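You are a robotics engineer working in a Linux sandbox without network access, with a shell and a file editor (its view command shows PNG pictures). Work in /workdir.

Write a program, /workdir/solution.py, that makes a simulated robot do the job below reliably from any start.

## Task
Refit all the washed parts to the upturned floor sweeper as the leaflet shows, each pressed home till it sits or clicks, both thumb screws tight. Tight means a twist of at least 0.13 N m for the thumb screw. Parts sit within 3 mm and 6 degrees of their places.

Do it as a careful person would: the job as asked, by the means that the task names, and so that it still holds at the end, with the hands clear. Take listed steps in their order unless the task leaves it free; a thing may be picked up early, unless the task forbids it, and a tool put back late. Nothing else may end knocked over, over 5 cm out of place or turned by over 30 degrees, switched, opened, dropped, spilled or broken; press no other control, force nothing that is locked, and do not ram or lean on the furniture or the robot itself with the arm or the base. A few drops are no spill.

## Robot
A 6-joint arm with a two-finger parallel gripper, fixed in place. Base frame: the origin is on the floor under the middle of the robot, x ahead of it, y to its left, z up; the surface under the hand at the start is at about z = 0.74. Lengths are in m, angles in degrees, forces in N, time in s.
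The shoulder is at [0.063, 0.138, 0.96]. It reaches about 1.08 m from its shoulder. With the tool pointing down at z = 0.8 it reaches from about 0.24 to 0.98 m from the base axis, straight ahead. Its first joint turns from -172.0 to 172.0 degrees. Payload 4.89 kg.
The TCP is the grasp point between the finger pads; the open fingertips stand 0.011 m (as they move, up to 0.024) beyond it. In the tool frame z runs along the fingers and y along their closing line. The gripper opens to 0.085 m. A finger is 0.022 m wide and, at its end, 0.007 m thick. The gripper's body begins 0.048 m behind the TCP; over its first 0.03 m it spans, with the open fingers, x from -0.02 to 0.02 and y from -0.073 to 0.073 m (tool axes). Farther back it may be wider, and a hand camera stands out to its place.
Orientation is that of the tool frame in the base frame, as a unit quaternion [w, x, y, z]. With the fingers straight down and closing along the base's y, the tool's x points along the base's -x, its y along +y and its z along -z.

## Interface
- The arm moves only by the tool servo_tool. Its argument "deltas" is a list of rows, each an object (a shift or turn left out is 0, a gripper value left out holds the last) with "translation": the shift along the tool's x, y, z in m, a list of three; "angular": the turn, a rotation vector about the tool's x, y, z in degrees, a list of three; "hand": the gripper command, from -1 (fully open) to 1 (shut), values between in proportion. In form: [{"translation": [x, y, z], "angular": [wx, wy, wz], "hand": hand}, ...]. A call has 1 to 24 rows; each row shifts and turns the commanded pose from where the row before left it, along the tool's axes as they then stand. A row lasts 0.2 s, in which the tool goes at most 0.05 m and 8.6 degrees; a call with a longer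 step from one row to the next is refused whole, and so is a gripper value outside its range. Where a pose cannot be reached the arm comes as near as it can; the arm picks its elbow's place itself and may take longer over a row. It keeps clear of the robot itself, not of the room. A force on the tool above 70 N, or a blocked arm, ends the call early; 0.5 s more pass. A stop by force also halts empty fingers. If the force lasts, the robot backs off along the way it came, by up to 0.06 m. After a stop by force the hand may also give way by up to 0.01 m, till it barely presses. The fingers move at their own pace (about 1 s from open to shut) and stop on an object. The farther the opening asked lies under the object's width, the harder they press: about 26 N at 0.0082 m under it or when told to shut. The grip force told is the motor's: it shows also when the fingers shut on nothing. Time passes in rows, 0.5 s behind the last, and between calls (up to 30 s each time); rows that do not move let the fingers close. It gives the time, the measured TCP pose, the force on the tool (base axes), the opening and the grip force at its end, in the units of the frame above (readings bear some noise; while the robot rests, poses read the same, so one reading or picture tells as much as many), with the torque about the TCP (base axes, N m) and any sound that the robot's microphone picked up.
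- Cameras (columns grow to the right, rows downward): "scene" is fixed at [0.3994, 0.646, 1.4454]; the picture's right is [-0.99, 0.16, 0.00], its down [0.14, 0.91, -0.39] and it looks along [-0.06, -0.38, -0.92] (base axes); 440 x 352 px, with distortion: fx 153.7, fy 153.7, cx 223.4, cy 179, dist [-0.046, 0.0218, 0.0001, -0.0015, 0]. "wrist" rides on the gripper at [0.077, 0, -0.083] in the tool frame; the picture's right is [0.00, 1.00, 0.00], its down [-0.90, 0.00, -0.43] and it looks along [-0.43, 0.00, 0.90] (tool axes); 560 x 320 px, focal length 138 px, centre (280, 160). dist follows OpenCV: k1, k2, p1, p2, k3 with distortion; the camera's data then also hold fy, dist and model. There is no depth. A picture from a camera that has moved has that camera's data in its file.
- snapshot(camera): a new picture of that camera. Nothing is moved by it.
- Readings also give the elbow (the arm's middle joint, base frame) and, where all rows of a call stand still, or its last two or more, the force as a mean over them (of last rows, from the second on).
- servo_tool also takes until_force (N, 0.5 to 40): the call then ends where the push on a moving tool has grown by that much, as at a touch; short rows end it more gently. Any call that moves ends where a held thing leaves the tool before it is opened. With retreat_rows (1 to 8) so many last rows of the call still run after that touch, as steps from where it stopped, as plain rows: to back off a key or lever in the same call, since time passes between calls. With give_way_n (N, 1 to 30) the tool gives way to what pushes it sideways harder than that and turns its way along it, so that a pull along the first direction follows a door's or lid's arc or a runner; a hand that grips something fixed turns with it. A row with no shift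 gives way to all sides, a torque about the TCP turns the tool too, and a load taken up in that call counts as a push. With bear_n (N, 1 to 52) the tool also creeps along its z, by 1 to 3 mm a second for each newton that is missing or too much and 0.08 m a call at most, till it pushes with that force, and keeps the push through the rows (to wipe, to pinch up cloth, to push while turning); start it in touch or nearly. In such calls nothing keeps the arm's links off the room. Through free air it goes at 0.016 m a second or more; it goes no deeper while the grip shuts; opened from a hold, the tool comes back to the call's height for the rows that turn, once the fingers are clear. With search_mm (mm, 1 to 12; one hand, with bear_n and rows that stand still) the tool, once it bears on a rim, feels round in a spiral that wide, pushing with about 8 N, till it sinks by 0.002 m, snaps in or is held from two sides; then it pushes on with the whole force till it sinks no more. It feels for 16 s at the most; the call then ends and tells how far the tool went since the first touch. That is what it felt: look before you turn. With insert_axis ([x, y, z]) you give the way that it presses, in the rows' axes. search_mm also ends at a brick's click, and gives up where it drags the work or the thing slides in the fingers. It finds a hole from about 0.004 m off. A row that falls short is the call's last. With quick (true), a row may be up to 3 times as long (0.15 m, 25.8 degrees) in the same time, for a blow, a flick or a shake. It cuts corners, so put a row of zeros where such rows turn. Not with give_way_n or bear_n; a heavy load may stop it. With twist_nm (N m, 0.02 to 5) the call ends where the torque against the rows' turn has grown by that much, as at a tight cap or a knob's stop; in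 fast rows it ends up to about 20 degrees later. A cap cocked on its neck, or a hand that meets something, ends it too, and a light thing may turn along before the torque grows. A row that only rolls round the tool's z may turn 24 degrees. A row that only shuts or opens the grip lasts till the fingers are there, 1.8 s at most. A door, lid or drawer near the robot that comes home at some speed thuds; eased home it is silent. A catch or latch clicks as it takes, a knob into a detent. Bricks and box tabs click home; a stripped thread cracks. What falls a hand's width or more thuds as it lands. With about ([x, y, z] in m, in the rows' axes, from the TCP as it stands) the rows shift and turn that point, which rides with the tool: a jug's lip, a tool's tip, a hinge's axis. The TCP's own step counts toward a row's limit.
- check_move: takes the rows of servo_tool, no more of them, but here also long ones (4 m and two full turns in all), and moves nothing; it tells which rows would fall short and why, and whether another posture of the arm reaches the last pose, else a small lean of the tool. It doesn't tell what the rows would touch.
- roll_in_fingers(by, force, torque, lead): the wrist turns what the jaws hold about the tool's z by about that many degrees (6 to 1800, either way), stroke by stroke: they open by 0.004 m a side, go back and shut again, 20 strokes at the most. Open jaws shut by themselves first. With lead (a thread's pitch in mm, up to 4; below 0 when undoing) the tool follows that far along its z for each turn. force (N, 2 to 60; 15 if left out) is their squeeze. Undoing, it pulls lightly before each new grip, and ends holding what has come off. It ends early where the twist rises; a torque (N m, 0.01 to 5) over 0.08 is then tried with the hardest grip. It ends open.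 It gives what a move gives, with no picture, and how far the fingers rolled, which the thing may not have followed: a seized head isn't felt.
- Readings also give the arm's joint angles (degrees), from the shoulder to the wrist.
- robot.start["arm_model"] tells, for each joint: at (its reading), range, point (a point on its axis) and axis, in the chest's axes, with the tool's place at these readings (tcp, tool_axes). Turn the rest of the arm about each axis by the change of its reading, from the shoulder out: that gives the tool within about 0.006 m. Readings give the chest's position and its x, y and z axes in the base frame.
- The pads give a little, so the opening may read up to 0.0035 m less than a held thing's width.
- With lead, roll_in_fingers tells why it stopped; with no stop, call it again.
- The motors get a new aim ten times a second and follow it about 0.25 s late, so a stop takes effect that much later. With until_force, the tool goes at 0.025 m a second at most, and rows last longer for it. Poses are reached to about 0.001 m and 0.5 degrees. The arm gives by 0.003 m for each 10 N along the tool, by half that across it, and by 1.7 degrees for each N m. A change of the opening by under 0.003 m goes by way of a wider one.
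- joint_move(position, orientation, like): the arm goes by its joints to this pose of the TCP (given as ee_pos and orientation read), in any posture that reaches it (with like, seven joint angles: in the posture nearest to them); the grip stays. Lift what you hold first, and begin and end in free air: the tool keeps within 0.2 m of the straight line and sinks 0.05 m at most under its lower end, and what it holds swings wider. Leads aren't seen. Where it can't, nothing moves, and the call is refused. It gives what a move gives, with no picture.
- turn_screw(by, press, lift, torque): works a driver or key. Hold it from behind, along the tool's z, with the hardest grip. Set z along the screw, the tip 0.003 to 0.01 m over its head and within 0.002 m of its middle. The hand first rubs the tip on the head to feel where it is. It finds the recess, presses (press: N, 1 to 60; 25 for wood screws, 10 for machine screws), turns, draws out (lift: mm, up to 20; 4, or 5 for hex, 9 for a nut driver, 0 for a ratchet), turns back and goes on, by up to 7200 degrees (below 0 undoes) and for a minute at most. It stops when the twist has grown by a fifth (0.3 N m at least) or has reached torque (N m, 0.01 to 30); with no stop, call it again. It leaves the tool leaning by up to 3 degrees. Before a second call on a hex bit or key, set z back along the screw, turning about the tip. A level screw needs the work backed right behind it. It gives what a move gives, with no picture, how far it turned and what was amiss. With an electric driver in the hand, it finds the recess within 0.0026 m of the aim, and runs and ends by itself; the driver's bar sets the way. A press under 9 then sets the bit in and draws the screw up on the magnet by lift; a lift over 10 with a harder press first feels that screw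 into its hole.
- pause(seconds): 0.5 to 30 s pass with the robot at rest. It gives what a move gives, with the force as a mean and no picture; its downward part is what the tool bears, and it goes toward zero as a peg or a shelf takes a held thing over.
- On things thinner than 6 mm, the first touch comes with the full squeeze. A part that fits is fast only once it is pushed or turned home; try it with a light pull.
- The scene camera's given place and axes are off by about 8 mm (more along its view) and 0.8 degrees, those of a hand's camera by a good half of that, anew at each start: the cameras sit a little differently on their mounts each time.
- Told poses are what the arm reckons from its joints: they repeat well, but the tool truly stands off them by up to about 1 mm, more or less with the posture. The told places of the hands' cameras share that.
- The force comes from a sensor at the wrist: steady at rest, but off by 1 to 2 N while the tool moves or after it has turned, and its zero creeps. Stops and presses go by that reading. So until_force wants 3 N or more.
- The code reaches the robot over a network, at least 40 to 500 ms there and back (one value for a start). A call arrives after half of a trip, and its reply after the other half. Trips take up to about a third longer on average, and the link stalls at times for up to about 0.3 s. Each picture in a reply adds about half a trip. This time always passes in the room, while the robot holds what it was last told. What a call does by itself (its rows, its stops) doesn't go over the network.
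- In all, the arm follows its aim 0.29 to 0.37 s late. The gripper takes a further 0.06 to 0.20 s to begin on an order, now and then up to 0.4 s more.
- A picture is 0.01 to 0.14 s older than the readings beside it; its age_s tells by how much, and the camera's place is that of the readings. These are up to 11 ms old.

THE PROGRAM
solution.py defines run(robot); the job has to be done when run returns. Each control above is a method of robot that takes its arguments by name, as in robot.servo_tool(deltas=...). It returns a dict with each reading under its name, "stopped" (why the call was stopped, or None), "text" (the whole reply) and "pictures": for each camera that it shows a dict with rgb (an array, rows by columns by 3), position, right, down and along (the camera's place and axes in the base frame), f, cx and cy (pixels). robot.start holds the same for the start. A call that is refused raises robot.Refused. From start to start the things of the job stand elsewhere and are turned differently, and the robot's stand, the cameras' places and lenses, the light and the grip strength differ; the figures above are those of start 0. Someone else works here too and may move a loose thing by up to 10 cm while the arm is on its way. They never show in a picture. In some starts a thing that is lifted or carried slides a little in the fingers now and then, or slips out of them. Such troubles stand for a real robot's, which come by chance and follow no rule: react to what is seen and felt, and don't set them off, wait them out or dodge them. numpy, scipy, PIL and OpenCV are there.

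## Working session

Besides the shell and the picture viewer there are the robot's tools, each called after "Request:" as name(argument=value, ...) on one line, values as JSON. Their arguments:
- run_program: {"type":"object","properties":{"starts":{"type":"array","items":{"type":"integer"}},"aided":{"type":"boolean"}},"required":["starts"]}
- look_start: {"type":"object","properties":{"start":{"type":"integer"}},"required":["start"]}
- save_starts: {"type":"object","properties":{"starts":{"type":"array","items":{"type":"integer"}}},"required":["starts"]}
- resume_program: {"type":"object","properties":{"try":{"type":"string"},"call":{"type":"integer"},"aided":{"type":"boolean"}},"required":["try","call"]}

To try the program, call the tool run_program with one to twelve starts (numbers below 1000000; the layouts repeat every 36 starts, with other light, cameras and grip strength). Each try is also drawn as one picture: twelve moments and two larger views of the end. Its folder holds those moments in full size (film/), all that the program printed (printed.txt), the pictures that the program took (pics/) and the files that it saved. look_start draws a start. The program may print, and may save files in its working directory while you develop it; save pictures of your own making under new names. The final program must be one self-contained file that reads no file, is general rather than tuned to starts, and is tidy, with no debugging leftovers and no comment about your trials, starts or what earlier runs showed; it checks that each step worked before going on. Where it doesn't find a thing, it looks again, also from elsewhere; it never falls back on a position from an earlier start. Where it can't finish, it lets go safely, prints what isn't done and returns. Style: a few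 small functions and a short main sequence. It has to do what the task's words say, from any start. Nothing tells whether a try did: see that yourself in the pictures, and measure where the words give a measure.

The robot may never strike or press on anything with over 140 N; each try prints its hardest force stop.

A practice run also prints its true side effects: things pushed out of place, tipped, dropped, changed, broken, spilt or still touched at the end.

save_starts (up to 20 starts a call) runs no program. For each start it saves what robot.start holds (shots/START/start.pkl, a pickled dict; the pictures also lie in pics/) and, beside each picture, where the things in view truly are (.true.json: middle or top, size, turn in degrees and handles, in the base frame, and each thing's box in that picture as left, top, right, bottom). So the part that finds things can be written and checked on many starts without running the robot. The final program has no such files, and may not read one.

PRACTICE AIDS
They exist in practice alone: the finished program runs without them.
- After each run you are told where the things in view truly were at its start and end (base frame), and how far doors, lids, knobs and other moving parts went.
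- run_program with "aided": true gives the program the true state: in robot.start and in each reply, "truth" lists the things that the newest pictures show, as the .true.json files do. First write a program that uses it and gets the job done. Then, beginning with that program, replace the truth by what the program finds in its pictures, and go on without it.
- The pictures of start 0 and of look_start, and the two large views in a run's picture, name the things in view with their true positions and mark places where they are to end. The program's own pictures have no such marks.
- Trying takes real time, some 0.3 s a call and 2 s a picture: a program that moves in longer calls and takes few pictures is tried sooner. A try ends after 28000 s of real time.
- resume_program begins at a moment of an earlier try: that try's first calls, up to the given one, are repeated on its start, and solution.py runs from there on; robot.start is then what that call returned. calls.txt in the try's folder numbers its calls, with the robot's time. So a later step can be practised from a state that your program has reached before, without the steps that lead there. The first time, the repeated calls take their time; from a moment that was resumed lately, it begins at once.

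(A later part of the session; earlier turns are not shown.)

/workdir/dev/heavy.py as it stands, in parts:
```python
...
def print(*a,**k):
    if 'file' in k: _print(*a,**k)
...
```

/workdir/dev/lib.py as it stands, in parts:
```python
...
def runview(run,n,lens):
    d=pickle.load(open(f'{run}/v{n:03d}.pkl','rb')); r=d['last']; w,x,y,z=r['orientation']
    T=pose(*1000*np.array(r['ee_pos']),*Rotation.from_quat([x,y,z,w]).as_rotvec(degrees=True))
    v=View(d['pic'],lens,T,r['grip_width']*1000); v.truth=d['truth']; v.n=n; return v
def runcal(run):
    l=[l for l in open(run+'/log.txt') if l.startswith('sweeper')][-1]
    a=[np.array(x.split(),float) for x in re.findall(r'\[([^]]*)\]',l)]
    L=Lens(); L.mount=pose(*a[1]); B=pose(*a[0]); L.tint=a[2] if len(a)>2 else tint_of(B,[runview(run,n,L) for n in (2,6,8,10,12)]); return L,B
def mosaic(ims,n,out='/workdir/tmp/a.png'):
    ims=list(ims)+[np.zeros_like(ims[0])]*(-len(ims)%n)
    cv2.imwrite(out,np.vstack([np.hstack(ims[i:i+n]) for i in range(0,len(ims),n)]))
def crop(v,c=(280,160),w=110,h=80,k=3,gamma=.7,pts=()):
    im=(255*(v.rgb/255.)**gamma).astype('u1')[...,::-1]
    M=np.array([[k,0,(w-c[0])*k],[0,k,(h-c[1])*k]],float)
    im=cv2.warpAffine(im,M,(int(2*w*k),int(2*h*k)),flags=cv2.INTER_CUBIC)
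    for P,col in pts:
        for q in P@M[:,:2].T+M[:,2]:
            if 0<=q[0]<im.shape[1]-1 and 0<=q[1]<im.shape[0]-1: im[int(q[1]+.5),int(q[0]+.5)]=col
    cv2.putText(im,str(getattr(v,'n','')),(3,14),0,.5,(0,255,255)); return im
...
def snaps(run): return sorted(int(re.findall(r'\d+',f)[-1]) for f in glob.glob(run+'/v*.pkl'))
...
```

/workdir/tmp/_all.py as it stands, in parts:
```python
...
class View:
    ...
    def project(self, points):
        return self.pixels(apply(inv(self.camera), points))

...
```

```bash
cd /workdir && cat src/70_steps.py; cat dev/log.py dev/heavy.py
```

```text
# ---------------------------------------------------------------- handling a part

def inspect(bench, part):
    """Look at the part from close by, aslant too if it may have tumbled, or else from higher up; gives whether it's still there."""
    x, y, z = bench.floor(part.kind, part.centre)
    spin = next((split(part.T @ grip.approach)[5].clip(-120, 120) for _, grip in holds(part)), 0)
    height = max(z + 115, apply(part.T, part.shape.corners)[:, 2].max() + 40) - TABLE_Z
    first = bench.arm.robot.n  # log
    stances = [(-45, -150, 0), (-45, 150, 0)] * (part.kind in bench.upset) + [(0, 0, 0)]
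    views = [bench.look_from(*apply(join(x, y, 0, 0, 0, turn), stance)[:2], height, turn)
             for turn in (spin - np.copysign(100, spin), spin) for stance in stances]
    note(bench, 'close', kind=part.kind, T=part.T, first=first)  # log
    if not bench.recheck(part, views):
        bench.search(part.centre)
    return part in bench.parts


def nudge(bench, part):
    """Push a part that the hand can't get round into the open, with the shut fingertips."""
    arm = bench.arm
    _, tool, way = min(pushes(bench, part), key=lambda push: push[0])
    log('nudge', _, vec(tool @ DOWN), way)
    part.failed.clear()
    bench.travel(shifted(tool, z=PLATE + 10), 0)
    if not arm.feel(tool, 6, 5):
        arm.feel(shifted(tool, *way), 10, 5)
        part.T = shifted(part.T, *0.7 * (arm.T - tool)[:2, 3])
    arm.go(shifted(arm.aim, *-0.05 * way[:2], HOVER))


def take(bench, part, move):
    arm, grip, tool = bench.arm, move.grip, part.T @ move.grip.approach
    part.failed.append(grip)
    part.pressed = False
    bench.travel(shifted(tool, z=HOVER + 40 * bool(grip.cramp(bench, part, shifted(tool, z=HOVER - 15), 85))), grip.gape)
    arm.feel(tool, 6, 5)
    bench.ghosts.append(Part(part.kind, part.T))
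    if arm.T[2, 3] > tool[2, 3] + BITE + 1:
        raise Trouble('something is in the way of the fingers')
    arm.grip(0)
    x, _, z = apply(inv(arm.T @ grip.pads), (tool @ grip.pads)[:3, 3])
    log('in hand', x, z)
    if arm.opening < grip.width / 2:
        arm.grip(grip.gape)
        raise Trouble('the fingers missed it')
    bench.ghosts.pop()
    bench.held, bench.in_hand, part.grip = part, pose(x, 0, z) @ inv(grip.tool), grip
    if bench.on_sweeper(part) and arm.feel(shifted(arm.aim, z=25), 12):
        let_go(bench, 4)
        raise Trouble('it is stuck')
    arm.go(shifted(tool, z=HOVER), step=20)
    if arm.opening < grip.width / 2 or move.final and not -3 < arm.opening - grip.width < 1.2:
        raise Trouble('it does not sit well in the fingers')
    part.failed.pop()


def carry(bench, T):
    """Bring the held part to pose T."""
    before = bench.arm.opening
    bench.travel(T @ inv(bench.in_hand), None)
    if bench.arm.opening < before / 2:
        raise Trouble('it slipped out of the fingers')


def let_go(bench, by):
    part, bench.held = bench.held, None
    part.T = bench.arm.T @ bench.in_hand
    bench.arm.grip(bench.arm.opening + by)


def set_down(bench, move):
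    arm, part = bench.arm, bench.held
    carry(bench, shifted(move.goal, z=25))
    arm.feel(shifted(arm.aim, z=-30), 4)
    let_go(bench, move.grip.gape - arm.opening)
    part.T = part.shape.settled(part.T, TABLE_Z)
    arm.go(shifted(arm.aim, z=HOVER))


def fit_in_hand(shape, T, view):
    """The held part's true pose: it may sit to one side on the pads, or have slid down."""
    pivot, fits = pose(*T[:3, 3], rz=yaw_of(view.tool)), []
    for x, z, slack in [(x, 0, (1.7, 0.3, 0.05)) for x in range(-6, 7, 3)] + [(0, z, (0.7, 0.3, 2)) for z in (-3, -6)]:
        start = pivot @ pose(x, 0, z) @ inv(pivot) @ T
        P, share = fit_edges(shape, start, [view], (*slack, 0.05, 0.05, 0.3), (4, 3, 2, 1.5), pivot=pivot)
        fits.append(((share + 0.1) * (1 - norm((P - T)[:3, 3] * (0.09, 0.09, 0.045))), P))
    log('hand', np.array([f[0] for f in fits]))
    return max(fits, key=lambda fit: fit[0])[1]


def aim(bench, step, move):
    """Hold the part over its place and look; gives the tool's pose with the part seated, and how far the part seems to have sagged."""
    arm, shape = bench.arm, bench.held.shape
    for _ in range(3):
        goal = bench.sweeper @ move.goal
        carry(bench, shifted(goal, z=step.entry + 15))
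        view = arm.look()
        note(bench, 'aim', kind=step.kind, T=arm.T @ bench.in_hand, pads=arm.T @ move.grip.pads, sweeper=bench.sweeper)  # log
        T = fit_in_hand(shape, arm.T @ bench.in_hand, view)
        log('slid', vec(inv(arm.T @ bench.in_hand) @ T), truth(bench, step.kind, T))
        bench.track(view, [(shape, T)])
        if norm((bench.sweeper @ move.goal - goal)[:3, 3]) < 8:
            break
    sag = (arm.T @ bench.in_hand - T)[2, 3]
    return shifted(bench.sweeper @ move.goal @ inv(T) @ arm.T, z=-sag), max(sag, 0)


def lower(arm, T):
    """Feel down to T, going on from wherever the sides of a pocket push the hand."""
    for force in (5, 8, 8):
        before = arm.T[2, 3]
        if not arm.feel(T, force, 2) or not T[2, 3] + 1 < arm.T[2, 3] < before - 0.5:
            return
        T = shifted(T, *(arm.T - T)[:2, 3])


def insert(bench, step, move):
    """Lower the held part into its place, feeling round where it meets a rim, and let go of it there."""
    arm, part = bench.arm, bench.held
    arm.heard = ''
    for search in (2.5, 4, 6):
        tool, sag = aim(bench, step, move)
        heights = np.arange(1.5, step.inside - 1, 0.5)
        end = next((h for h in heights if not move.grip.cramp(bench, part, shifted(tool, z=h), move.grip.width + 6)), heights[-1])
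        arm.go(shifted(tool, z=step.entry + 4 + sag))
        lower(arm, shifted(tool, z=end))
        log('end', end, 'off', vec(inv(tool) @ arm.T))
        on_rim = arm.T[2, 3] > tool[2, 3] + step.inside and 'snap' not in arm.heard
        if on_rim:
            arm.follow([arm.aim] * 2, bear_n=9, search_mm=search, insert_axis=(-arm.T[2, :3]).tolist())
            log('off', vec(inv(tool) @ arm.T))
        if arm.T[2, 3] < tool[2, 3] + step.inside + sag or 'snap' in arm.heard:
            let_go(bench, 4)
            arm.go(shifted(arm.aim, z=45))
            if on_rim:
                bench.track(arm.look(), [(part.shape, part.T)])
            part.T = bench.sweeper @ move.goal
            return
        arm.go(shifted(arm.aim, z=15))
    raise Trouble('it would not go in')


def over_top(bench, step, along, opening):
    """The upright tool pose at which the fingertips are level with the top of the fitted part."""
    T = bench.sweeper @ pose(*step.place) @ pose(along, 0, step.top + tip_depth(opening))
    poses = [T @ pose(rz=turn) @ DOWN for turn in range(0, 360, 180 if step.kind == 'bearing' else 90)]
    return min(poses, key=lambda P: abs(split(P)[5] - split(bench.arm.aim)[5]) + FAR * (not bench.allows(P)))


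def press_home(bench, step, click):
    """Press on the part till it sits at its height and, if a click is due, has clicked."""
    arm, opening = bench.arm, 14 if step.kind == 'bearing' else 0
    arm.grip(opening)
    for force in (20, 35):
        proud = []
        for along in step.presses:
            T = over_top(bench, step, along, opening)
            above = shifted(T, z=step.inside + 8)
            arm.go(above)
            arm.feel(shifted(T, z=-14), force, 5)
            if arm.T[2, 3] > T[2, 3] + 2 and len(step.presses) == 1:
                arm.follow([arm.aim] * 2, bear_n=force, search_mm=force / 5)
            proud.append(arm.T[2, 3] - T[2, 3])
            arm.go(above)
        log('proud', np.array(proud), arm.heard)
        seated = -3 < min(proud) and max(proud) < 2
        if seated and ('snap' in arm.heard or not click):
            return
    raise Trouble('it did not click' if seated else f'it stands {max(proud):.0f} mm proud')


def tighten(bench, step):
    """Turn a thumb screw that stands in its hole till it is tight."""
    arm = bench.arm
    head = over_top(bench, step, 0, 24)[:3, 3]
    arm.go(join(*head + (0, 0, 14), 0, 0, split(arm.T)[5]), 35)
    for _ in range(7):
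        arm.feel(join(*head - (0, 0, 4.5), 0, 0, split(arm.T)[5]), 6)
        stopped = arm.call(arm.robot.roll_in_fingers, by=1800, force=20, torque=0.18, lead=0.8)
        if stopped:
            arm.go(shifted(arm.aim, z=20), 35)
            if 'torque asked for' in stopped:
                return
    raise Trouble('it did not come tight')


def in_place(bench, step, part):
    off = inv(bench.sweeper @ pose(*step.place)) @ part.T
    return norm(off[:2, 3]) < 4 and off[2, 3] < step.inside and off[2, 2] > 0.99 and (part.kind in TURNS or abs(off[1, 0]) < 0.1)


def bring(bench, step, part):
    """Put the part in its place, or else lay it so that it is easier to take; gives whether it got to its place."""
    move = choose(bench, part, step)
    awkward = move.grip.cramp(bench, part, part.T @ move.grip.approach, move.grip.gape) + 40 * len(part.failed) > 100
    if awkward and bench.floor(part.kind, part.centre)[2] == TABLE_Z:
        nudge(bench, part)
        return False
    take(bench, part, move)
    if move.final:
        insert(bench, step, move)
    else:
        part.moves += 1
        set_down(bench, move)
    return move.final


def attempt(bench, step, part):
    """Look at the part, bring it to its place unless it is there, and make it fast."""
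    if not inspect(bench, part):
        return
    there = in_place(bench, step, part) and not part.pressed
    if there or bring(bench, step, part):
        part.pressed = True
        if step.kind == 'screw':
            tighten(bench, step)
            if QUICK: step = step._replace(top=36)  # log
        press_home(bench, step, step.kind in CLICKING and not there)
        part.fitted = True


def recover(bench, step, part):
    """After a mishap: put down what is held, draw back and look where things are now."""
    arm = bench.arm
    bench.upset.add(part.kind)
    with suppress(Trouble):
        arm.go(shifted(arm.aim, z=25), step=6)
    if bench.held:
        part.T = arm.T @ bench.in_hand
        if arm.opening > 1:
            set_down(bench, choose(bench, part, step))
            bench.ghosts.append(Part(part.kind, part.T))
        part.T, bench.held = part.shape.settled(part.T, bench.floor(part.kind, part.centre)[2]), None
    bench.search(part.centre)


def stand_clear(bench):
    """Put down what is still held, and take the open hand out of the way."""
    arm = bench.arm
    if bench.held:
        with suppress(Trouble):
            arm.feel(shifted(arm.aim, z=TABLE_Z - arm.T[2, 3]), 4)
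        let_go(bench, 10)
    with suppress(Trouble):
        arm.go(shifted(arm.aim, z=80))
        arm.grip(85)


def refit(bench, step):
    """Do one step of the leaflet, trying again after any mishap."""
    for _ in range(14):
        part = bench.loose(step.kind)
        log('=====', step.kind, vec(part.T))
        for action in (attempt, recover, recover):
            try:
                action(bench, step, part)
                break
            except Trouble as trouble:
                print(f'{step.kind}: {trouble}')
                log('TROUBLE', trouble)
        else:
            stand_clear(bench)
        if part.fitted:
            return
        bench.upset.add(step.kind)
    raise Trouble(f'the {step.kind} could not be fitted')


def run(robot):
    robot = Spy(robot)  # log
    bench, to_do = Bench(robot), list(STEPS)
    try:
        bench.find_sweeper()
        bench.survey()
        log('missing', bench.missing())
        while to_do:
            keep(bench)  # log
            refit(bench, to_do[0])
            to_do.pop(0)
        print('All parts are fitted and both screws are tight.')
    except (Trouble, robot.Refused) as trouble:
        print(f'Stopped: {trouble}. Not fitted:', ', '.join(step.kind for step in to_do))
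    stand_clear(bench)
    final(bench)  # log
import pickle,time,os
np.set_printoptions(precision=2,suppress=True,linewidth=200)
def vec(T): return np.r_[T[:3,3],turn_of(T)]
_LOG=open('log.txt','a') if 'runs' in os.getcwd() else None
def log(*a):
    print(*[round(float(x),2) if isinstance(x,(float,np.floating)) else x for x in a],file=_LOG,flush=True)
class Spy:
    def __init__(s,robot): s.r=robot; s.start=robot.start; s.Refused=robot.Refused; s.n=0; s.rng=np.random.default_rng(int(sum(p['rgb'].sum() for k,p in robot.start.get('pictures',{}).items() if k=='wrist'))); s.t0=time.time(); s.last=robot.start; s.truth=robot.start.get('truth')
    def __getattr__(s,name):
        def f(**k):
            if QUICK and name=='roll_in_fingers': k['by']=300
            drop=name=='servo_tool' and len(k)==1 and len(k['deltas'])>9 and s.last['gripper_force']>10 and s.last['grip_width']>.002 and s.rng.random()<DROP
            if drop: k['deltas']=k['deltas'][:int(len(k['deltas'])*min(1,s.rng.uniform(.15,1.02)))][:23]+[{'hand':1-(s.last['grip_width']*1000+5)/42.5}]
            r=getattr(s.r,name)(**k); s.n+=1
            if drop: r=s.r.servo_tool(deltas=[{'hand':1}]); s.n+=1; r['stopped']='DROP: left the tool'
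            if QUICK and name=='roll_in_fingers': r['stopped']='torque asked for'
            if name=='snapshot':
                s.truth=r.get('truth')
                pickle.dump(dict(pic=r['pictures'][k['camera']],truth=s.truth,last={a:b for a,b in s.last.items() if a not in('pictures','truth')}),open(f'v{s.n:03d}.pkl','wb')); log(f'  #{s.n} snap t={time.time()-s.t0:.0f}')
            else:
                s.last=r
                extra={a:b for a,b in r.items() if a not in('stopped','text','clock','ee_pos','orientation','force','moment','grip_width','gripper_force','joint angles','elbow','pictures','truth','chest position','chest axes') and not a.startswith(('joints allow','stop','mean force'))}
                log(f'  #{s.n}',name[:5],len(k.get('deltas',())),{a:(np.round(b,2).tolist()) for a,b in k.items() if a!='deltas'} or '','p',np.array(r['ee_pos'])*1000,'F',np.array(r['force']).round(1),'w',round(r['grip_width']*1000,1),'g',r['gripper_force'],(r['stopped'] or '').split('; the commanded')[0].replace('stopped in row ','STOP').replace(': the force on the tool changed by as much as was asked',''),extra or '')
            return r
        return f
TN={'bearing':'roller bearing','roller':'brush roller','battery':'battery pack','cover':'battery cover','filter':'pleated filter','wheel':'wheel unit','brush':'corner brush','screw':'thumb screw','guard':'roller guard','wiper':'wiper strip','caster':'front caster','cup':'dust cup','lid':'dust cup lid','tray':'roller holder'}
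def truth(bench,kind,T):
    ts=[t for t in bench.arm.robot.truth or [] if t['name']==TN[kind]]
    if not ts: return ''
    t=min(ts,key=lambda t:norm(np.array(t['centre'])*1000-T[:3,3]))
    return f"TRUE {apply(inv(T),np.array(t['centre'])*1000).round(1)} yaw {wrap(t['yaw']-yaw_of(T),180):.1f} tilt {t['tilt']} foot {t['foot_top_z'][0]*1000-802:.0f}"
def keep(b):
    pickle.dump(dict(parts=[(p.kind,p.T,p.score,p.fitted) for p in b.parts],sweeper=b.sweeper,leaflet=b.leaflet,table=b.table,outline=b.outline,mount=b.arm.lens.mount,tint=b.arm.lens.tint,n=b.arm.robot.n),open(f'state{b.arm.robot.n:03d}.pkl','wb'))
def note(b,tag,**k): pickle.dump(k,open(f'{tag}{b.arm.robot.n:03d}.pkl','wb'))
def final(b):
    ts={}
    for spin in (13,100):
        b.look_from(*b.sweeper[:2,3],170,spin)
        for t in b.arm.robot.truth or []: ts[(t['name'],tuple(np.round(t['centre'],2)))]=t
    pickle.dump(list(ts.values()),open('final.pkl','wb'))
QUICK=True; DROP=0.15
NEEDS={'bearing':('roller','guard'),'roller':('guard',),'cup':('filter','lid'),'filter':('lid',),'battery':('cover','screw'),'cover':('screw',)}
def run(robot):
    robot=Spy(robot); bench=Bench(robot)
    bench.find_sweeper(); bench.survey(); log('missing',bench.missing())
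    for step in list(STEPS):
        if step not in STEPS: continue
        keep(bench)
        try: refit(bench,step)
        except Trouble as t:
            _print('FAILED',t); log('FAILED',t); stand_clear(bench)
            i=STEPS.index(step); STEPS[i:]=[s for s in STEPS[i:] if s.kind not in (step.kind,*NEEDS.get(step.kind,()))]; assembly.cache_clear()
    stand_clear(bench); final(bench)
_print=print
def print(*a,**k):
    if 'file' in k: _print(*a,**k)
QUICK=True; DROP=0.25
```

```bash
cd /workdir && cat ev trb lg show two; cat dev/lib.py; for r in 82 86 88 91; do echo == $r; grep -c TROUBLE runs/026_start$r/log.txt; grep FAILED runs/026_start$r/log.txt; done; nproc
```

```text
#!/bin/bash
# ev RUN kind [n]: the events of one kind's steps
./lg runs/$1 | sed -E 's/ servo//; s/\{hardest.*//; s/until_force: /uf/; s/ g [0-9.]+ ?/ /; s/ F \[[^]]*\]//; s/([0-9]{2})\.[0-9]*/\1/g' | awk -v k=$2 '/^=====/{on=($2==k)} on' | grep -E "=====|TROUBLE|^grip|nudge|(recheck|found .) $2|DROP|left the|proud|uf|bear_n" | grep -v "=====" | cut -c1-135 | sed -n "${3:-1,60}p"
#!/bin/bash
# tr RUN nth [before] [after]: log lines around the nth TROUBLE
./lg runs/$1 | sed -E 's/ servo//; s/until_force: /uf/; s/ g [0-9.]+ ?/ /' > tmp/l.txt
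n=$(grep -n TROUBLE tmp/l.txt | sed -n ${2}p | cut -d: -f1)
sed -n "$((n-${3:-10})),$((n+${4:-0}))p" tmp/l.txt | grep -v snap | cut -c1-170
#!/bin/bash
# compact log
sed -E "s/\{'stopped in row [0-9]+': \"[^\"]*\"(, )?/{/; s/stopped in row ([0-9]+): the force on the tool changed by as much as was asked; the commanded pose now lies on the row's line, as far along as the tool got/STOP\1/; s/'mean force': \[[^]]*\]//; s/\{\}//; s/  +/ /g; s/\[ /[/g; s/ \]/]/g; s/'//g" $1/log.txt
#!/bin/bash
# show run n n n ...  (full frames)
cd /workdir; ./py - "$@" <<'P'
from dev.lib import *
L=Lens(); mosaic([crop(runview(sys.argv[1],int(n),L),w=280,h=160,k=1 if len(sys.argv)>4 else 1.5) for n in sys.argv[2:]],3 if len(sys.argv)>4 else len(sys.argv)-2)
P
#!/bin/bash
s=$1; shift; ./py $s 0 "$@" > tmp/s0.txt 2>&1 &  ./py $s 1 "$@" > tmp/s1.txt 2>&1; wait; cat tmp/s0.txt tmp/s1.txt | tr -s ' '
import glob,pickle,sys,json,time,os
src='\n\n'.join(open(f).read() for f in sorted(glob.glob(os.environ.get('SRC','/workdir/src')+'/*.py')))
open('/workdir/tmp/_all.py','w').write(src)
exec(compile(src,'/workdir/tmp/_all.py','exec'))
np.set_printoptions(precision=2,suppress=True,linewidth=170)
NAMES={'roller bearing':'bearing','brush roller':'roller','battery pack':'battery','battery cover':'cover','pleated filter':'filter','wheel unit':'wheel','corner brush':'brush','thumb screw':'screw','roller guard':'guard','wiper strip':'wiper','front caster':'caster','dust cup':'cup','dust cup lid':'lid'}
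def vec(T): return np.r_[T[:3,3],turn_of(T)]
def mkview(d,mount):
    t=d['told']
    v=View(dict(rgb=d['rgb'],right=t[:3,0],down=t[:3,1],along=t[:3,2],position=t[:3,3]/1000,f=d['f'],cx=280,cy=160),mount,d['tool'],d.get('opening',85.))
    v.tag=d.get('tag'); v.truth=d.get('truth'); return v
def true_pose(t):
    k=NAMES.get(t['name'])
    if k is None or t['tilt']>4: return k,None
    c=np.array(t['centre'])*1000
    T=pose(c[0],c[1],c[2] if k=='roller' else t['foot_top_z'][0]*1000,rz=t['yaw'])
    if k=='brush': T=T@pose(y=6)
    return k,T
def surveys():
    for f in sorted(glob.glob('/workdir/runs/009_*/survey.pkl')):
        d=pickle.load(open(f,'rb')); d['name']=f.split('/')[-2]; L=Lens(); L.mount=d['mount']; d['lens']=L; d['views']=[mkview(v,L) for v in d['views']]; L.tint=tint_of(d['body'],d['views'][:6])
        yield d
def log(*a):
    if os.environ.get('V'): print(*[round(float(x),2) if isinstance(x,(float,np.floating)) else x for x in a])
import re
def runview(run,n,lens):
    d=pickle.load(open(f'{run}/v{n:03d}.pkl','rb')); r=d['last']; w,x,y,z=r['orientation']
    T=pose(*1000*np.array(r['ee_pos']),*Rotation.from_quat([x,y,z,w]).as_rotvec(degrees=True))
    v=View(d['pic'],lens,T,r['grip_width']*1000); v.truth=d['truth']; v.n=n; return v
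def runcal(run):
    l=[l for l in open(run+'/log.txt') if l.startswith('sweeper')][-1]
    a=[np.array(x.split(),float) for x in re.findall(r'\[([^]]*)\]',l)]
    L=Lens(); L.mount=pose(*a[1]); B=pose(*a[0]); L.tint=a[2] if len(a)>2 else tint_of(B,[runview(run,n,L) for n in (2,6,8,10,12)]); return L,B
def mosaic(ims,n,out='/workdir/tmp/a.png'):
    ims=list(ims)+[np.zeros_like(ims[0])]*(-len(ims)%n)
    cv2.imwrite(out,np.vstack([np.hstack(ims[i:i+n]) for i in range(0,len(ims),n)]))
def crop(v,c=(280,160),w=110,h=80,k=3,gamma=.7,pts=()):
    im=(255*(v.rgb/255.)**gamma).astype('u1')[...,::-1]
    M=np.array([[k,0,(w-c[0])*k],[0,k,(h-c[1])*k]],float)
    im=cv2.warpAffine(im,M,(int(2*w*k),int(2*h*k)),flags=cv2.INTER_CUBIC)
    for P,col in pts:
        for q in P@M[:,:2].T+M[:,2]:
            if 0<=q[0]<im.shape[1]-1 and 0<=q[1]<im.shape[0]-1: im[int(q[1]+.5),int(q[0]+.5)]=col
    cv2.putText(im,str(getattr(v,'n','')),(3,14),0,.5,(0,255,255)); return im
def notes(tag,pat='runs/01[4-9]_*',kinds=None):
    for run in sorted(glob.glob('/workdir/'+pat)):
        if not os.path.exists(run+'/log.txt'): continue
        L,B=runcal(run)
        for f in sorted(glob.glob(f'{run}/{tag}*.pkl')):
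            d=pickle.load(open(f,'rb')); n=int(re.findall(r'\d+',f)[-1])
            if kinds and d['kind'] not in kinds: continue
            d.update(run=run,n=n,lens=L,view=runview(run,n,L),B=B); yield d
def edges(v,shape,T,others=()): return visible_edges(shape,T,v,others)[1]
def bench_at(run,n,L=None):
    f=[f for f in sorted(glob.glob(run+'/state*.pkl')) if int(re.findall(r'\d+',f)[-1])<=n][-1]; d=pickle.load(open(f,'rb'))
    b=Bench.__new__(Bench); b.held=None; b.parts=[]; b.hunches=[]; b.ghosts=[]; b.upset=set()
    for k,T,s,fit in d['parts']: p=Part(k,T,s); p.fitted=fit; b.parts.append(p)
    for k in('sweeper','leaflet','table','outline'): setattr(b,k,d[k])
    return b
def true_of(v,kind,T):
    ts=[t for t in v.truth or [] if NAMES.get(t['name'])==kind]
    return min(ts,key=lambda t:norm(np.array(t['centre'])*1000-T[:3,3])) if ts else None
def snaps(run): return sorted(int(re.findall(r'\d+',f)[-1]) for f in glob.glob(run+'/v*.pkl'))
def all_truth(V):
    ts={}
    for v in V:
        for t in v.truth or []: ts[(t['name'],tuple(np.round(t['centre'],2)))]=t
    return list(ts.values())
def truth(*a): return ''
NAMES['roller holder']='tray'
def err(p,ts):
    k=p.kind; ts=[t for t in ts if NAMES.get(t['name'])==k]
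    if not ts: return None
    t=min(ts,key=lambda t:norm(np.array(t['centre'])*1000-p.centre)); c=SHAPES[k].corners; mid=(c.min(0)+c.max(0))/2
    e=apply(inv(p.T),np.array(t['centre'])*1000)-mid
    if k=='brush': e=np.array([norm(e[:2]+mid[:2])-6,0,e[2]])
    if k=='tray': e=e*(1,.5,0)
    yaw=0 if k in('screw','brush') or t['tilt']>30 and k!='roller' else wrap(t['yaw']-yaw_of(p.T),180)
    return e,yaw,np.degrees(np.arccos(np.clip(p.T[2,2],-1,1)))-(t['tilt'] if k!='roller' or t['tilt']<9 else 0)
def odd(p,ts,lim=2.6):
    r=err(p,ts)
    if r is None: return f'| {p.kind}? {p.score:.2f}' if p.doubt>-.15 else ''
    e,y,t=r
    return f'| {p.kind} {p.score:.2f} {e.round().astype(int)} y{y:.0f} t{t:.0f}' if norm(e)>lim or abs(y)>1.5*lim or abs(t)>lim or p.doubt>-.08 else ''
== 82
25
FAILED the wiper could not be fitted
FAILED no cup is to be seen
== 86
21
FAILED the cup could not be fitted
== 88
19
FAILED the bearing could not be fitted
== 91
30
FAILED the guard could not be fitted
2
```

```bash
cd /workdir && ./ev 026_start86 cup 1,70 | cut -c1-190
```

```text
recheck cup 1.09 [-0.58 0.08 0. -0. -0. -0.27] 
grip cup 0.11 True [0. -0. 53 0. -0. 180] [0. 102 -32 -0. -0. 180]
 #219 12 {uf6} p [644 198 793] w 60 
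 #223 7 p [612 274 892] w 0.0 DROP: left the tool 
TROUBLE it slipped out of the fingers
recheck cup 0.0 [0. 0. 0. -0. 0. -0.] 
found 0 cup 0.96 [577 181 740 -0. 0. -1.86] 
recheck cup 0.93 [0.51 -0.96 -0. -0. -0. 0.85] 
grip cup 0.12 True [-0. 0. 53 0. -0. 0.] [0. 102 -32 0. -0. -0.]
 #245 12 {uf6} p [578 180 793] w 60 
 #251 15 {uf5} p [539 451 855] w 49 STOP7 
 #252 11 {uf8} p [539 452 855] w 49 STOP4 
 #253 2 {bear_n: 9, search_mm: 2.5, insert_axis: [-0.0, -0.01, 1.0]} p [540 450 824] w 49 STOP2: it sank and bears again, or is held fr
 #259 11 {uf20} p [539 451 838] w 0.0 STOP8 
 #260 2 {bear_n: 20, search_mm: 4.0} p [539 455 837] w 0.0 {the tool went since the first touch: [0.0009, 0.0037, 0.0]}
proud [13] pop
 #263 11 {uf35} p [539 451 838] w 0.0 STOP9 
 #264 2 {bear_n: 35, search_mm: 7.0} p [536 446 837] w 0.0 {the tool went since the first touch: [-0.003, -0.0045, 0.0]}
proud [13] pop
TROUBLE it stands 14 mm proud
recheck cup 0.83 [0.34 -0.95 -3.65 -1.62 -0.84 -0.13] 
recheck cup 0.96 [-0.75 0.17 1.4 0.88 0.85 0.08] 
grip cup 217 False [-0. 0. 53 0. -0. 0.] [633 95 740 0. 0. -45]
 #287 13 {uf6} p [538 451 833] w 60 STOP12 {heard: snap}
TROUBLE something is in the way of the fingers
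recheck cup 0.84 [-0.28 -14 18 -67 0.1 0.42] 
recheck cup 0.75 [0.66 14 27 -0.33 -163 73] 
grip cup 942 False [3.45 -14 22 89 -7.85 -7.85] [621 83 765 -84 35 -35]
 #310 12 {uf6} p [539 456 829] w 85 STOP9 
TROUBLE something is in the way of the fingers
recheck cup 0.86 [0.25 11 30 133 -0.05 0.31] 
recheck cup 0.55 [0.07 50 35 109 -0.21 -0.07] 
grip cup 371 False [12 0. -0.21 0. 130 0.] [633 78 795 -69 -69 -69]
 #331 13 {uf6} p [530 460 845] w 60 
TROUBLE the fingers missed it
recheck cup 0.86 [-0.2 -16 59 -111 -0.58 -0.43] 
recheck cup 0.44 [0.27 2.23 -5.23 11 0.23 1.44] 
grip cup 688 False [3.25 17 22 29 110 110] [633 78 795 -69 -69 -69]
 #355 13 {uf6} p [534 451 841] w 48 STOP7 
TROUBLE something is in the way of the fingers
recheck cup 0.77 [0.06 -1.52 4.49 -8.31 -0.12 -0.03] 
recheck cup 0.59 [-0.8 -12 30 1.18 167 65] 
grip cup 882 False [2.4 16 22 29 110 110] [633 78 795 -69 -69 -69]
 #378 13 {uf6} p [542 451 833] w 78 STOP9 
TROUBLE something is in the way of the fingers
recheck cup 0.72 [0.23 40 17 25 0.43 0.05] 
recheck cup 0.53 [-0.88 -25 18 -0.28 127 127] 
grip cup 128 False [0. -0. 37 0. -0. 180] [633 95 740 0. 0. 135]
 #399 12 {uf6} p [538 451 839] w 60 
TROUBLE the fingers missed it
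recheck cup 0.66 [-0.05 0.28 -34 1.17 -0.86 0.11] 
recheck cup 0.76 [-0.12 -0.4 -0.17 -0.82 0.61 -0.29] 
 #424 11 {uf20} p [539 451 838] w 0.0 STOP8 
 #425 2 {bear_n: 20, search_mm: 4.0} p [535 453 838] w 0.0 {the tool went since the first touch: [-0.0037, 0.0025, 0.0]}
proud [14] popsnap
 #428 11 {uf35} p [539 452 837] w 0.0 STOP9 
 #429 2 {bear_n: 35, search_mm: 7.0} p [535 457 838] w 0.0 {the tool went since the first touch: [-0.0037, 0.0052, 0.0]}
proud [14] popsnap
TROUBLE it stands 14 mm proud
recheck cup 0.75 [-0.36 -18 59 0.09 -127 -126] 
recheck cup 0.47 [-0.74 0. -1.95 0. -0.63 0.] 
grip cup 384 False [-3.25 17 22 -87 -23 23] [644 107 795 100 41 -100]
 #452 13 {uf6} p [535 453 844] w 54 
TROUBLE the fingers missed it
recheck cup 0.56 [1.54 -0. 0.65 -0. -1.43 -0.] 
recheck cup 0.46 [-0.6 -39 40 -172 0.11 2.68] 
grip cup 697 False [-3.25 -17 22 87 -23 -23] [616 95 795 -0. 90 -0.]
 #477 13 {uf6} p [535 453 840] w 54 STOP7 
TROUBLE something is in the way of the fingers
recheck cup 0.61 [1.42 -39 5.18 -7.96 -0.05 0.05] 
```

```bash
cd /workdir && ls runs/026_start86/v2[2-9]*.pkl | tr '\n' ' '; ./py - <<'P'
from dev.lib import *
run='runs/026_start86'
L,B=runcal(run)
ns=[n for n in snaps(run) if 224<n<290]
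ims=[]
for n in ns[:12]+ns[-4:]:
    v=runview(run,n,L)
    t=[t for t in v.truth if t['name']=='dust cup']
    if not t: continue
    t=t[0]; print(n,t['centre'],t['tilt'],t['yaw'])
    c=v.project(np.array(t['centre'])[None]*1000)[0]
    ims.append(crop(v,c,80,60,2))
mosaic(ims,4)
P
```

```text
runs/026_start86/v226.pkl runs/026_start86/v228.pkl runs/026_start86/v230.pkl runs/026_start86/v233.pkl runs/026_start86/v235.pkl runs/026_start86/v237.pkl runs/026_start86/v239.pkl runs/026_start86/v241.pkl runs/026_start86/v243.pkl runs/026_start86/v249.pkl runs/026_start86/v256.pkl runs/026_start86/v269.pkl runs/026_start86/v271.pkl runs/026_start86/v273.pkl runs/026_start86/v275.pkl runs/026_start86/v277.pkl runs/026_start86/v279.pkl runs/026_start86/v281.pkl runs/026_start86/v283.pkl runs/026_start86/v285.pkl runs/026_start86/v291.pkl runs/026_start86/v293.pkl runs/026_start86/v295.pkl runs/026_start86/v297.pkl runs/026_start86/v299.pkl Traceback (most recent call last):
  File "<stdin>", line 13, in <module>
  File "/workdir/dev/lib.py", line 35, in mosaic
    ims=list(ims)+[np.zeros_like(ims[0])]*(-len(ims)%n)
                                 ~~~^^^
IndexError: list index out of range
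```

View /workdir/tmp/a.png

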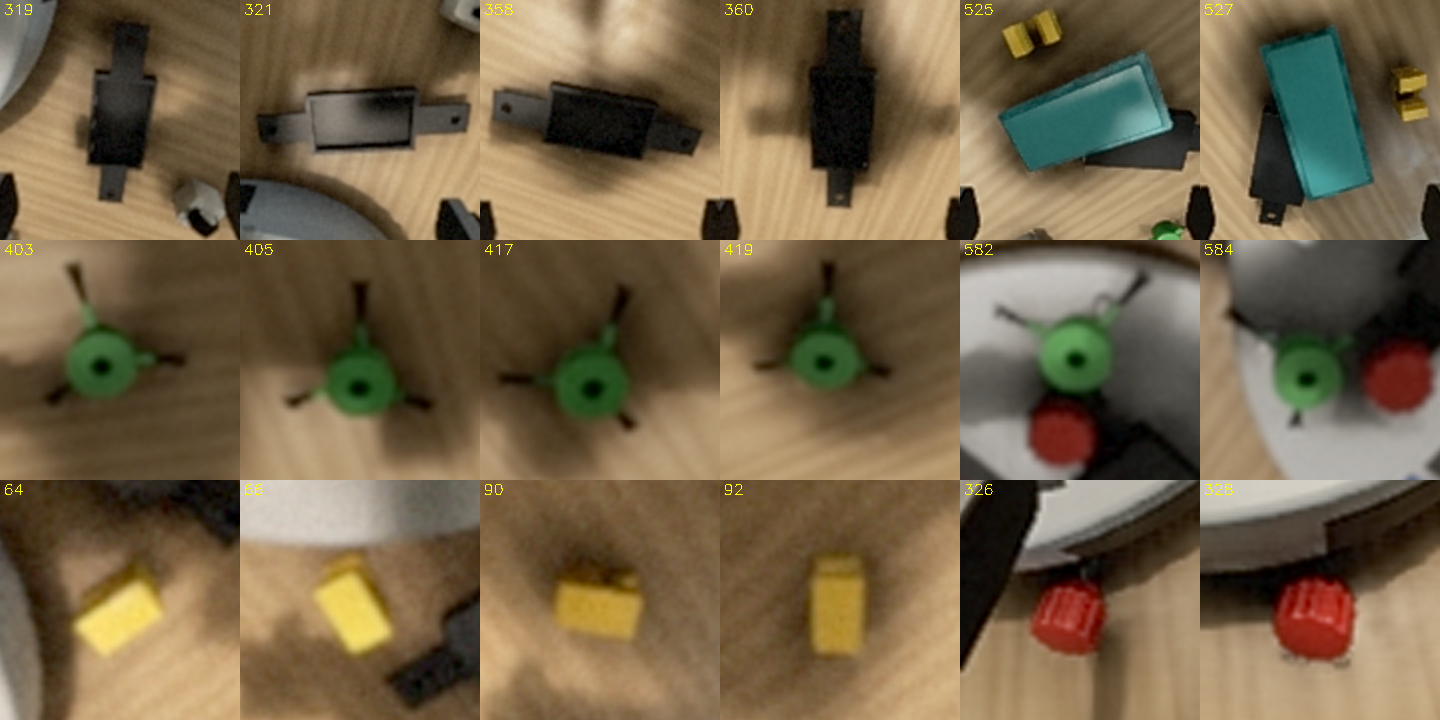

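```bash
cd /workdir && ./py - <<'P'
from dev.lib import *
run='runs/026_start86'
L,B=runcal(run)
v=runview(run,243,L)
print([t['name'] for t in v.truth])
ims=[]
for n,c in [(n,(577,181,760)) for n in (233,235,237,239,241,243)]+[(n,(539,451,800)) for n in (275,277,279,281,283,285)]:
    v=runview(run,n,L)
    ims.append(crop(v,v.project(np.array([c]))[0],60,60,2))
mosaic(ims,6)
P
```

```text
['floor sweeper body', 'roller bearing', 'roller bearing', 'brush roller', 'battery pack', 'battery cover', 'pleated filter', 'pleated filter', 'wheel unit', 'corner brush', 'thumb screw', 'wheel unit', 'corner brush', 'thumb screw', 'roller guard', 'wiper strip']
```

View /workdir/tmp/a.png

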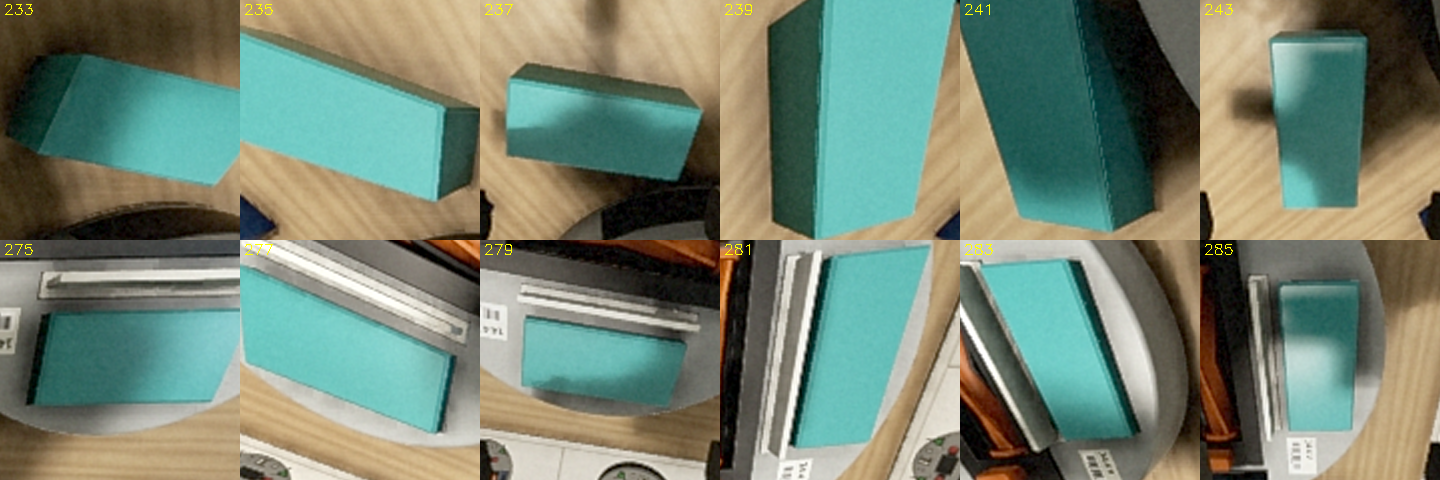

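```bash
cd /workdir && ./ev 026_start88 bearing 1,200 | grep -v "^ #" | cut -c1-150 | tail -62
```

```text
grip bearing 116 False [-0. -6. 29 -0. -0. -90] [744 378 740 0. 0. 180]
TROUBLE it slipped out of the fingers
recheck bearing 1.46 [-0.14 0.51 0. 0. 0. 2.9] TRUE [-0.5 0.9 14] yaw 1.7 tilt 0 foot -62
recheck bearing 1.58 [0.21 -0.21 -0. 0. -0. 1.77] TRUE [-0.6 1.1 14] yaw -0.1 tilt 0 foot -62
grip bearing 210 True [0. 0. 29 -0. -0. -90] [-79 16 -30 0. 0. 180]
TROUBLE it would not go in
grip bearing 212 False [0. 0. 29 -0. -0. -90] [744 378 740 0. 0. 180]
recheck bearing 1.23 [-0.17 0.03 28 -0.59 180 0.] TRUE [0.5 1.8 14] yaw -0.5 tilt 0 foot -62
recheck bearing 1.44 [0.55 1. -0. -0. -0. 0.49] TRUE [0.4 -1.5 14] yaw -0.3 tilt 0 foot -62
grip bearing 0.1 True [3.5 0. 43 0. -0. 0.] [-79 16 -30 -0. 0. -0.]
proud [-0.36] 
recheck bearing 1.18 [0.19 0.22 0. 0. 0. 0.18] TRUE [0.3 1.6 14] yaw -0.4 tilt 0 foot -62
grip bearing 355 False [-0. -14 -2.4 97 -97 45] [744 366 754 -90 -0. -0.]
TROUBLE it slipped out of the fingers
recheck bearing 1.25 [3.7 0. 4.06 -0. -1.3 -0.] TRUE [-0. -0. 13] yaw -0.3 tilt 90 foot -62
recheck bearing 1.29 [0.15 0. 0.17 0. -0.98 0.] TRUE [0.1 -0. 12] yaw -1.3 tilt 90 foot -62
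grip bearing 195 False [-0. -12 24 31 -31 85] [744 378 740 0. 0. 0.]
recheck bearing 1.32 [0.34 0.87 28 -180 -0.67 -0.] TRUE [0.6 0.6 14] yaw -0.4 tilt 180 foot -62
grip bearing 355 False [-0. -14 -2.4 97 -97 45] [744 366 754 -90 -0. -0.]
recheck bearing 1.35 [0.2 0. 0.99 -0. -0.04 0.] TRUE [0. -0. 12] yaw -0.0 tilt 90 foot -62
grip bearing 195 False [-0. -12 24 31 -31 85] [744 378 740 0. 0. 0.]
TROUBLE it slipped out of the fingers
recheck bearing 0.0 [0. 0. 0. 0. 0. 0.] TRUE [-98 -0.8 8.] yaw -33 tilt 90 foot -62
found 1 bearing 1.28 [632 383 748 119 -15 119] TRUE [0. 2.3 14] yaw 75 tilt 90 foot -62
recheck bearing 1.29 [-0. 0.96 -0.16 0.99 0. -0.] TRUE [0. 1.6 14] yaw -47 tilt 90 foot -62
grip bearing 203 False [18 0. 21 0. 50 0.] [559 470 740 0. 0. 90]
recheck bearing 1.41 [0.83 -0.6 -0. -0. -0. -0.31] TRUE [-1. 0.4 14] yaw 0.2 tilt 0 foot -62
grip bearing 1.27 True [3.5 0. 43 0. -0. 0.] [79 16 -30 0. -0. 180]
TROUBLE it slipped out of the fingers
recheck bearing 0.0 [-0. 0. 0. 0. 0. -0.] TRUE [-12 -111 8.] yaw -82 tilt 90 foot -62
found 0 bearing 1.05 [671 374 740 -0. 0. 13] TRUE [3. -1.4 8.] yaw -5.6 tilt 90 foot -62
recheck bearing 1.36 [16 -0.18 8. -127 0.37 127] TRUE [-0. 1.3 14] yaw 21 tilt 90 foot -62
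grip bearing 227 False [-19 0. 33 -90 0. 155] [559 470 740 -0. -0. -90]
recheck bearing 1.41 [-0.85 0.32 -0. 0. -0. -0.2] TRUE [1.6 -0.2 14] yaw 0.1 tilt 0 foot -62
grip bearing 0.1 True [3.5 -0. 43 0. -0. 180] [79 16 -30 0. -0. 180]
TROUBLE it slipped out of the fingers
recheck bearing 0.0 [0.25 0.02 0. -0. 0. 0.12] TRUE [24 132 46] yaw 85 tilt 0 foot -30
found 0 bearing 0.82 [771 188 740 -0. 0. 115] TRUE [-9.2 -8.5 10] yaw -21 tilt 86 foot -62
recheck bearing 1.06 [5.5 -4.14 8. 15 -89 15] TRUE [2. 0.8 15] yaw -9.1 tilt 86 foot -62
grip bearing 315 False [19 -0. 13 147 -0. 103] [559 457 748 -69 -69 -69]
TROUBLE something is in the way of the fingers
recheck bearing 1.17 [0. -16 16 -90 -0. -0.] TRUE [2. -0.7 15] yaw -13 tilt 85 foot -62
recheck bearing 1.02 [0. 0.64 0.97 1.55 0. 0.] TRUE [2. -1. 14] yaw -11 tilt 85 foot -62
grip bearing 315 False [19 0.76 14 -77 54 -54] [568 479 748 35 -84 35]
TROUBLE something is in the way of the fingers
recheck bearing 1.04 [-0. -0.53 -1.63 0.51 -0. 0.] TRUE [2. -1. 15] yaw -26 tilt 85 foot -62
recheck bearing 0.98 [0. 0.75 0.24 1.78 0. 0.] TRUE [2. -1.3 15] yaw -16 tilt 85 foot -62
grip bearing 354 False [19 4.15 14 -80 46 -46] [568 479 748 35 -84 35]
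TROUBLE something is in the way of the fingers
recheck bearing 0.87 [-0. -1.45 -1.71 0.65 -0. -0.] TRUE [2. -1.2 15] yaw -26 tilt 85 foot -62
recheck bearing 0.8 [0. 0.39 -0.07 2.44 0. 0.] TRUE [2. -0.9 16] yaw -30 tilt 85 foot -62
grip bearing 447 False [16 9.35 14 -80 46 -46] [568 479 748 35 -84 35]
nudge 29999983 [773 156 769 0. -0. 153] [38 75 0.]
TROUBLE no way round the leaflet
recheck bearing 0.95 [-8. 3.84 9.47 14 89 14] TRUE [-7.7 -2.5 10] yaw 23 tilt 85 foot -62
recheck bearing 0.82 [6.49 -6.23 8. -14 -89 -14] TRUE [2. -1. 14] yaw -35 tilt 85 foot -62
grip bearing 335 False [19 4.15 14 -80 46 -46] [568 479 748 35 -84 35]
TROUBLE something is in the way of the fingers
recheck bearing 0.9 [-8. 2.88 7.29 17 88 17] TRUE [-8. -1.8 10] yaw 19 tilt 85 foot -62
recheck bearing 0.82 [-1.78 11 8. 53 -77 53] TRUE [2. 1. 14] yaw -22 tilt 85 foot -62
grip bearing 399 False [16 -0. 4.65 155 -0. 90] [559 457 748 -69 -69 -69]
nudge 29999981 [769 159 769 0. -0. 145] [47 70 0.]
```

```bash
cd /workdir && ./ev 026_start91 guard 1,200 | grep -v "uf" | cut -c1-150 | head -70
```

```text
recheck guard 1.15 [0.98 0.21 -0.01 0. 0. -0.16] TRUE [-0.4 -0.8 13] yaw -0.2 tilt 0 foot -62
grip guard 0.19 True [0. -0. 21 0. -0. 180] [-0. 16 -8. 0. -0. -0.]
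 #179 14 p [455 277 852] w 0.0 DROP: left the tool 
TROUBLE it slipped out of the fingers
recheck guard 1.06 [21 -10 13 28 -2.66 -9.19] TRUE [-0.8 0. 13] yaw -0.4 tilt 29 foot -66
recheck guard 0.98 [-0.52 0.18 0.26 0.87 0.16 -0.06] TRUE [-0.4 0. 13] yaw -0.5 tilt 29 foot -66
TROUBLE there is no way to hold it
recheck guard 1.13 [0.26 -0.07 -0.16 -0.59 -0.27 -0.02] TRUE [-0.5 -0. 13] yaw -0.3 tilt 29 foot -66
recheck guard 1.0 [-0.3 -0.09 -0.05 0.33 0.22 0.05] TRUE [-0.3 0.1 13] yaw -0.5 tilt 29 foot -66
TROUBLE there is no way to hold it
recheck guard 1.12 [0.45 0.15 0.3 -0.31 -0.33 0.03] TRUE [-0.7 -0.1 13] yaw -0.3 tilt 29 foot -66
recheck guard 1.0 [-0.54 -0.1 -0.16 0.56 0.36 -0.04] TRUE [-0.2 0.1 13] yaw -0.5 tilt 29 foot -66
TROUBLE there is no way to hold it
recheck guard 1.12 [0.42 0.09 0.28 -0.63 -0.33 0.02] TRUE [-0.6 -0.1 13] yaw -0.3 tilt 29 foot -66
recheck guard 0.98 [-0.34 0.21 -0.02 0.7 0.41 0.01] TRUE [-0.3 -0.1 13] yaw -0.5 tilt 29 foot -66
TROUBLE there is no way to hold it
recheck guard 1.11 [0.53 -0.29 -0. -0.78 -0.38 -0.05] TRUE [-0.8 -0. 13] yaw -0.3 tilt 29 foot -66
recheck guard 0.99 [-0.55 0.25 -0.07 0.81 0.28 0.04] TRUE [-0.3 -0.1 13] yaw -0.5 tilt 29 foot -66
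TROUBLE there is no way to hold it
recheck guard 1.1 [0.42 -0.31 -0.26 -0.65 -0.24 -0.02] TRUE [-0.6 0.1 13] yaw -0.3 tilt 29 foot -66
recheck guard 0.99 [-0.35 0.13 0.03 0.57 0.21 0.01] TRUE [-0.3 0.1 13] yaw -0.5 tilt 29 foot -66
TROUBLE there is no way to hold it
recheck guard 1.1 [0.25 -0. 0.08 -0.75 -0.24 -0.02] TRUE [-0.5 -0.1 13] yaw -0.3 tilt 29 foot -66
recheck guard 0.98 [-0.3 0.09 0.14 0.81 0.32 -0.01] TRUE [-0.3 -0. 13] yaw -0.5 tilt 29 foot -66
TROUBLE there is no way to hold it
recheck guard 1.11 [0.5 -0.11 -0.04 -0.78 -0.4 0.03] TRUE [-0.7 -0.1 13] yaw -0.3 tilt 29 foot -66
recheck guard 1.01 [-0.51 0.12 0.06 0.94 0.36 -0.] TRUE [-0.3 0. 13] yaw -0.5 tilt 29 foot -66
TROUBLE there is no way to hold it
recheck guard 1.1 [0.44 -0.41 -0.35 -0.89 -0.33 -0.] TRUE [-0.6 0.2 13] yaw -0.3 tilt 29 foot -66
recheck guard 0.99 [-0.47 0.28 0.11 0.65 0.34 -0.01] TRUE [-0.3 0.1 13] yaw -0.5 tilt 29 foot -66
TROUBLE there is no way to hold it
recheck guard 1.14 [0.69 -0.18 0.2 -0.72 -0.31 0.03] TRUE [-0.9 0.1 13] yaw -0.3 tilt 29 foot -66
recheck guard 0.99 [-0.66 0.31 0.03 0.79 0.33 -0.03] TRUE [-0.3 -0. 13] yaw -0.5 tilt 29 foot -66
TROUBLE there is no way to hold it
recheck guard 1.13 [0.38 -0.05 0.22 -0.57 -0.28 -0.02] TRUE [-0.6 -0.1 13] yaw -0.3 tilt 29 foot -66
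recheck guard 0.99 [-0.33 0.03 -0.17 0.51 0.31 0.02] TRUE [-0.3 -0. 13] yaw -0.5 tilt 29 foot -66
TROUBLE there is no way to hold it
recheck guard 1.12 [0.39 -0.27 -0.14 -0.6 -0.33 0.] TRUE [-0.7 0.1 13] yaw -0.3 tilt 29 foot -66
recheck guard 0.99 [-0.43 0.05 -0.18 0.71 0.28 -0.01] TRUE [-0.3 0.2 13] yaw -0.5 tilt 29 foot -66
TROUBLE there is no way to hold it
recheck guard 1.13 [0.5 0.16 0.24 -0.68 -0.26 0.01] TRUE [-0.7 -0.1 13] yaw -0.3 tilt 29 foot -66
recheck guard 0.98 [-0.39 -0.02 0.09 0.56 0.24 0.01] TRUE [-0.4 0.1 13] yaw -0.5 tilt 29 foot -66
TROUBLE there is no way to hold it
recheck guard 1.1 [0.21 0.01 0.03 -0.37 -0.27 -0.02] TRUE [-0.6 -0. 13] yaw -0.3 tilt 29 foot -66
```

```bash
cd /workdir && ./trb 026_start88 8 6 0; ./trb 026_start88 9 5 0; ./trb 026_start88 10 5 0; n=$(./lg runs/026_start88 | grep -B4 -m1 "something is in the way" | grep -o "#[0-9]*" | head -1 | tr -d '#'); echo $n; ./show runs/026_start88 $((n-1)) $((n-7))
```

```text
 #379 17 p [560.3 468.6 837.8] F [1.6 0.5 -1.] w 38.4 
 #380 12 {uf6} p [560. 468. 783.4] F [0.2 0.4 1.] w 38.4 
 #381 2 p [560. 468.1 783.5] F [0.2 0. 1.3] w 28.0 
in hand -0.02 0.3
 #382 4 p [560.3 468.3 838.2] F [0.5 -0.3 0.4] w 28.0 
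 #384 16 p [567.6 221.6 872.7] F [-1.1 3.9 -1.3] w 0.0 DROP: left the tool 
TROUBLE it slipped out of the fingers
recheck bearing 1.06 [5.5 -4.14 8. 15.18 -89.07 15.18] TRUE [2. 0.8 15.3] yaw -9.1 tilt 86 foot -62
grip bearing 315.73 False [19.62 -0. 13.24 147.45 -0. 103.24] [559.76 457.69 748. -69.28 -69.28 -69.28]
 #404 7 p [782.7 186. 822.4] F [-2.4 5.8 -0.7] w 38.0 
 #405 12 {uf6} p [782.3 185.9 790.] F [-0.3 0.2 -0.2] w 38.0 STOP9 
TROUBLE something is in the way of the fingers
recheck bearing 1.02 [0. 0.64 0.97 1.55 0. 0.] TRUE [2. -1. 14.8] yaw -11.8 tilt 85 foot -62
grip bearing 315.78 False [19.62 0.76 14. -77.6 54.34 -54.34] [568.77 479.44 748. 35.18 -84.92 35.18]
 #426 8 p [784.6 185.8 822.7] F [-0.2 0. 0.5] w 38.0 
 #427 13 {uf6} p [784.4 185.8 791.2] F [-0.3 -0.2 -0.7] w 38.0 STOP9 
TROUBLE something is in the way of the fingers
404
```

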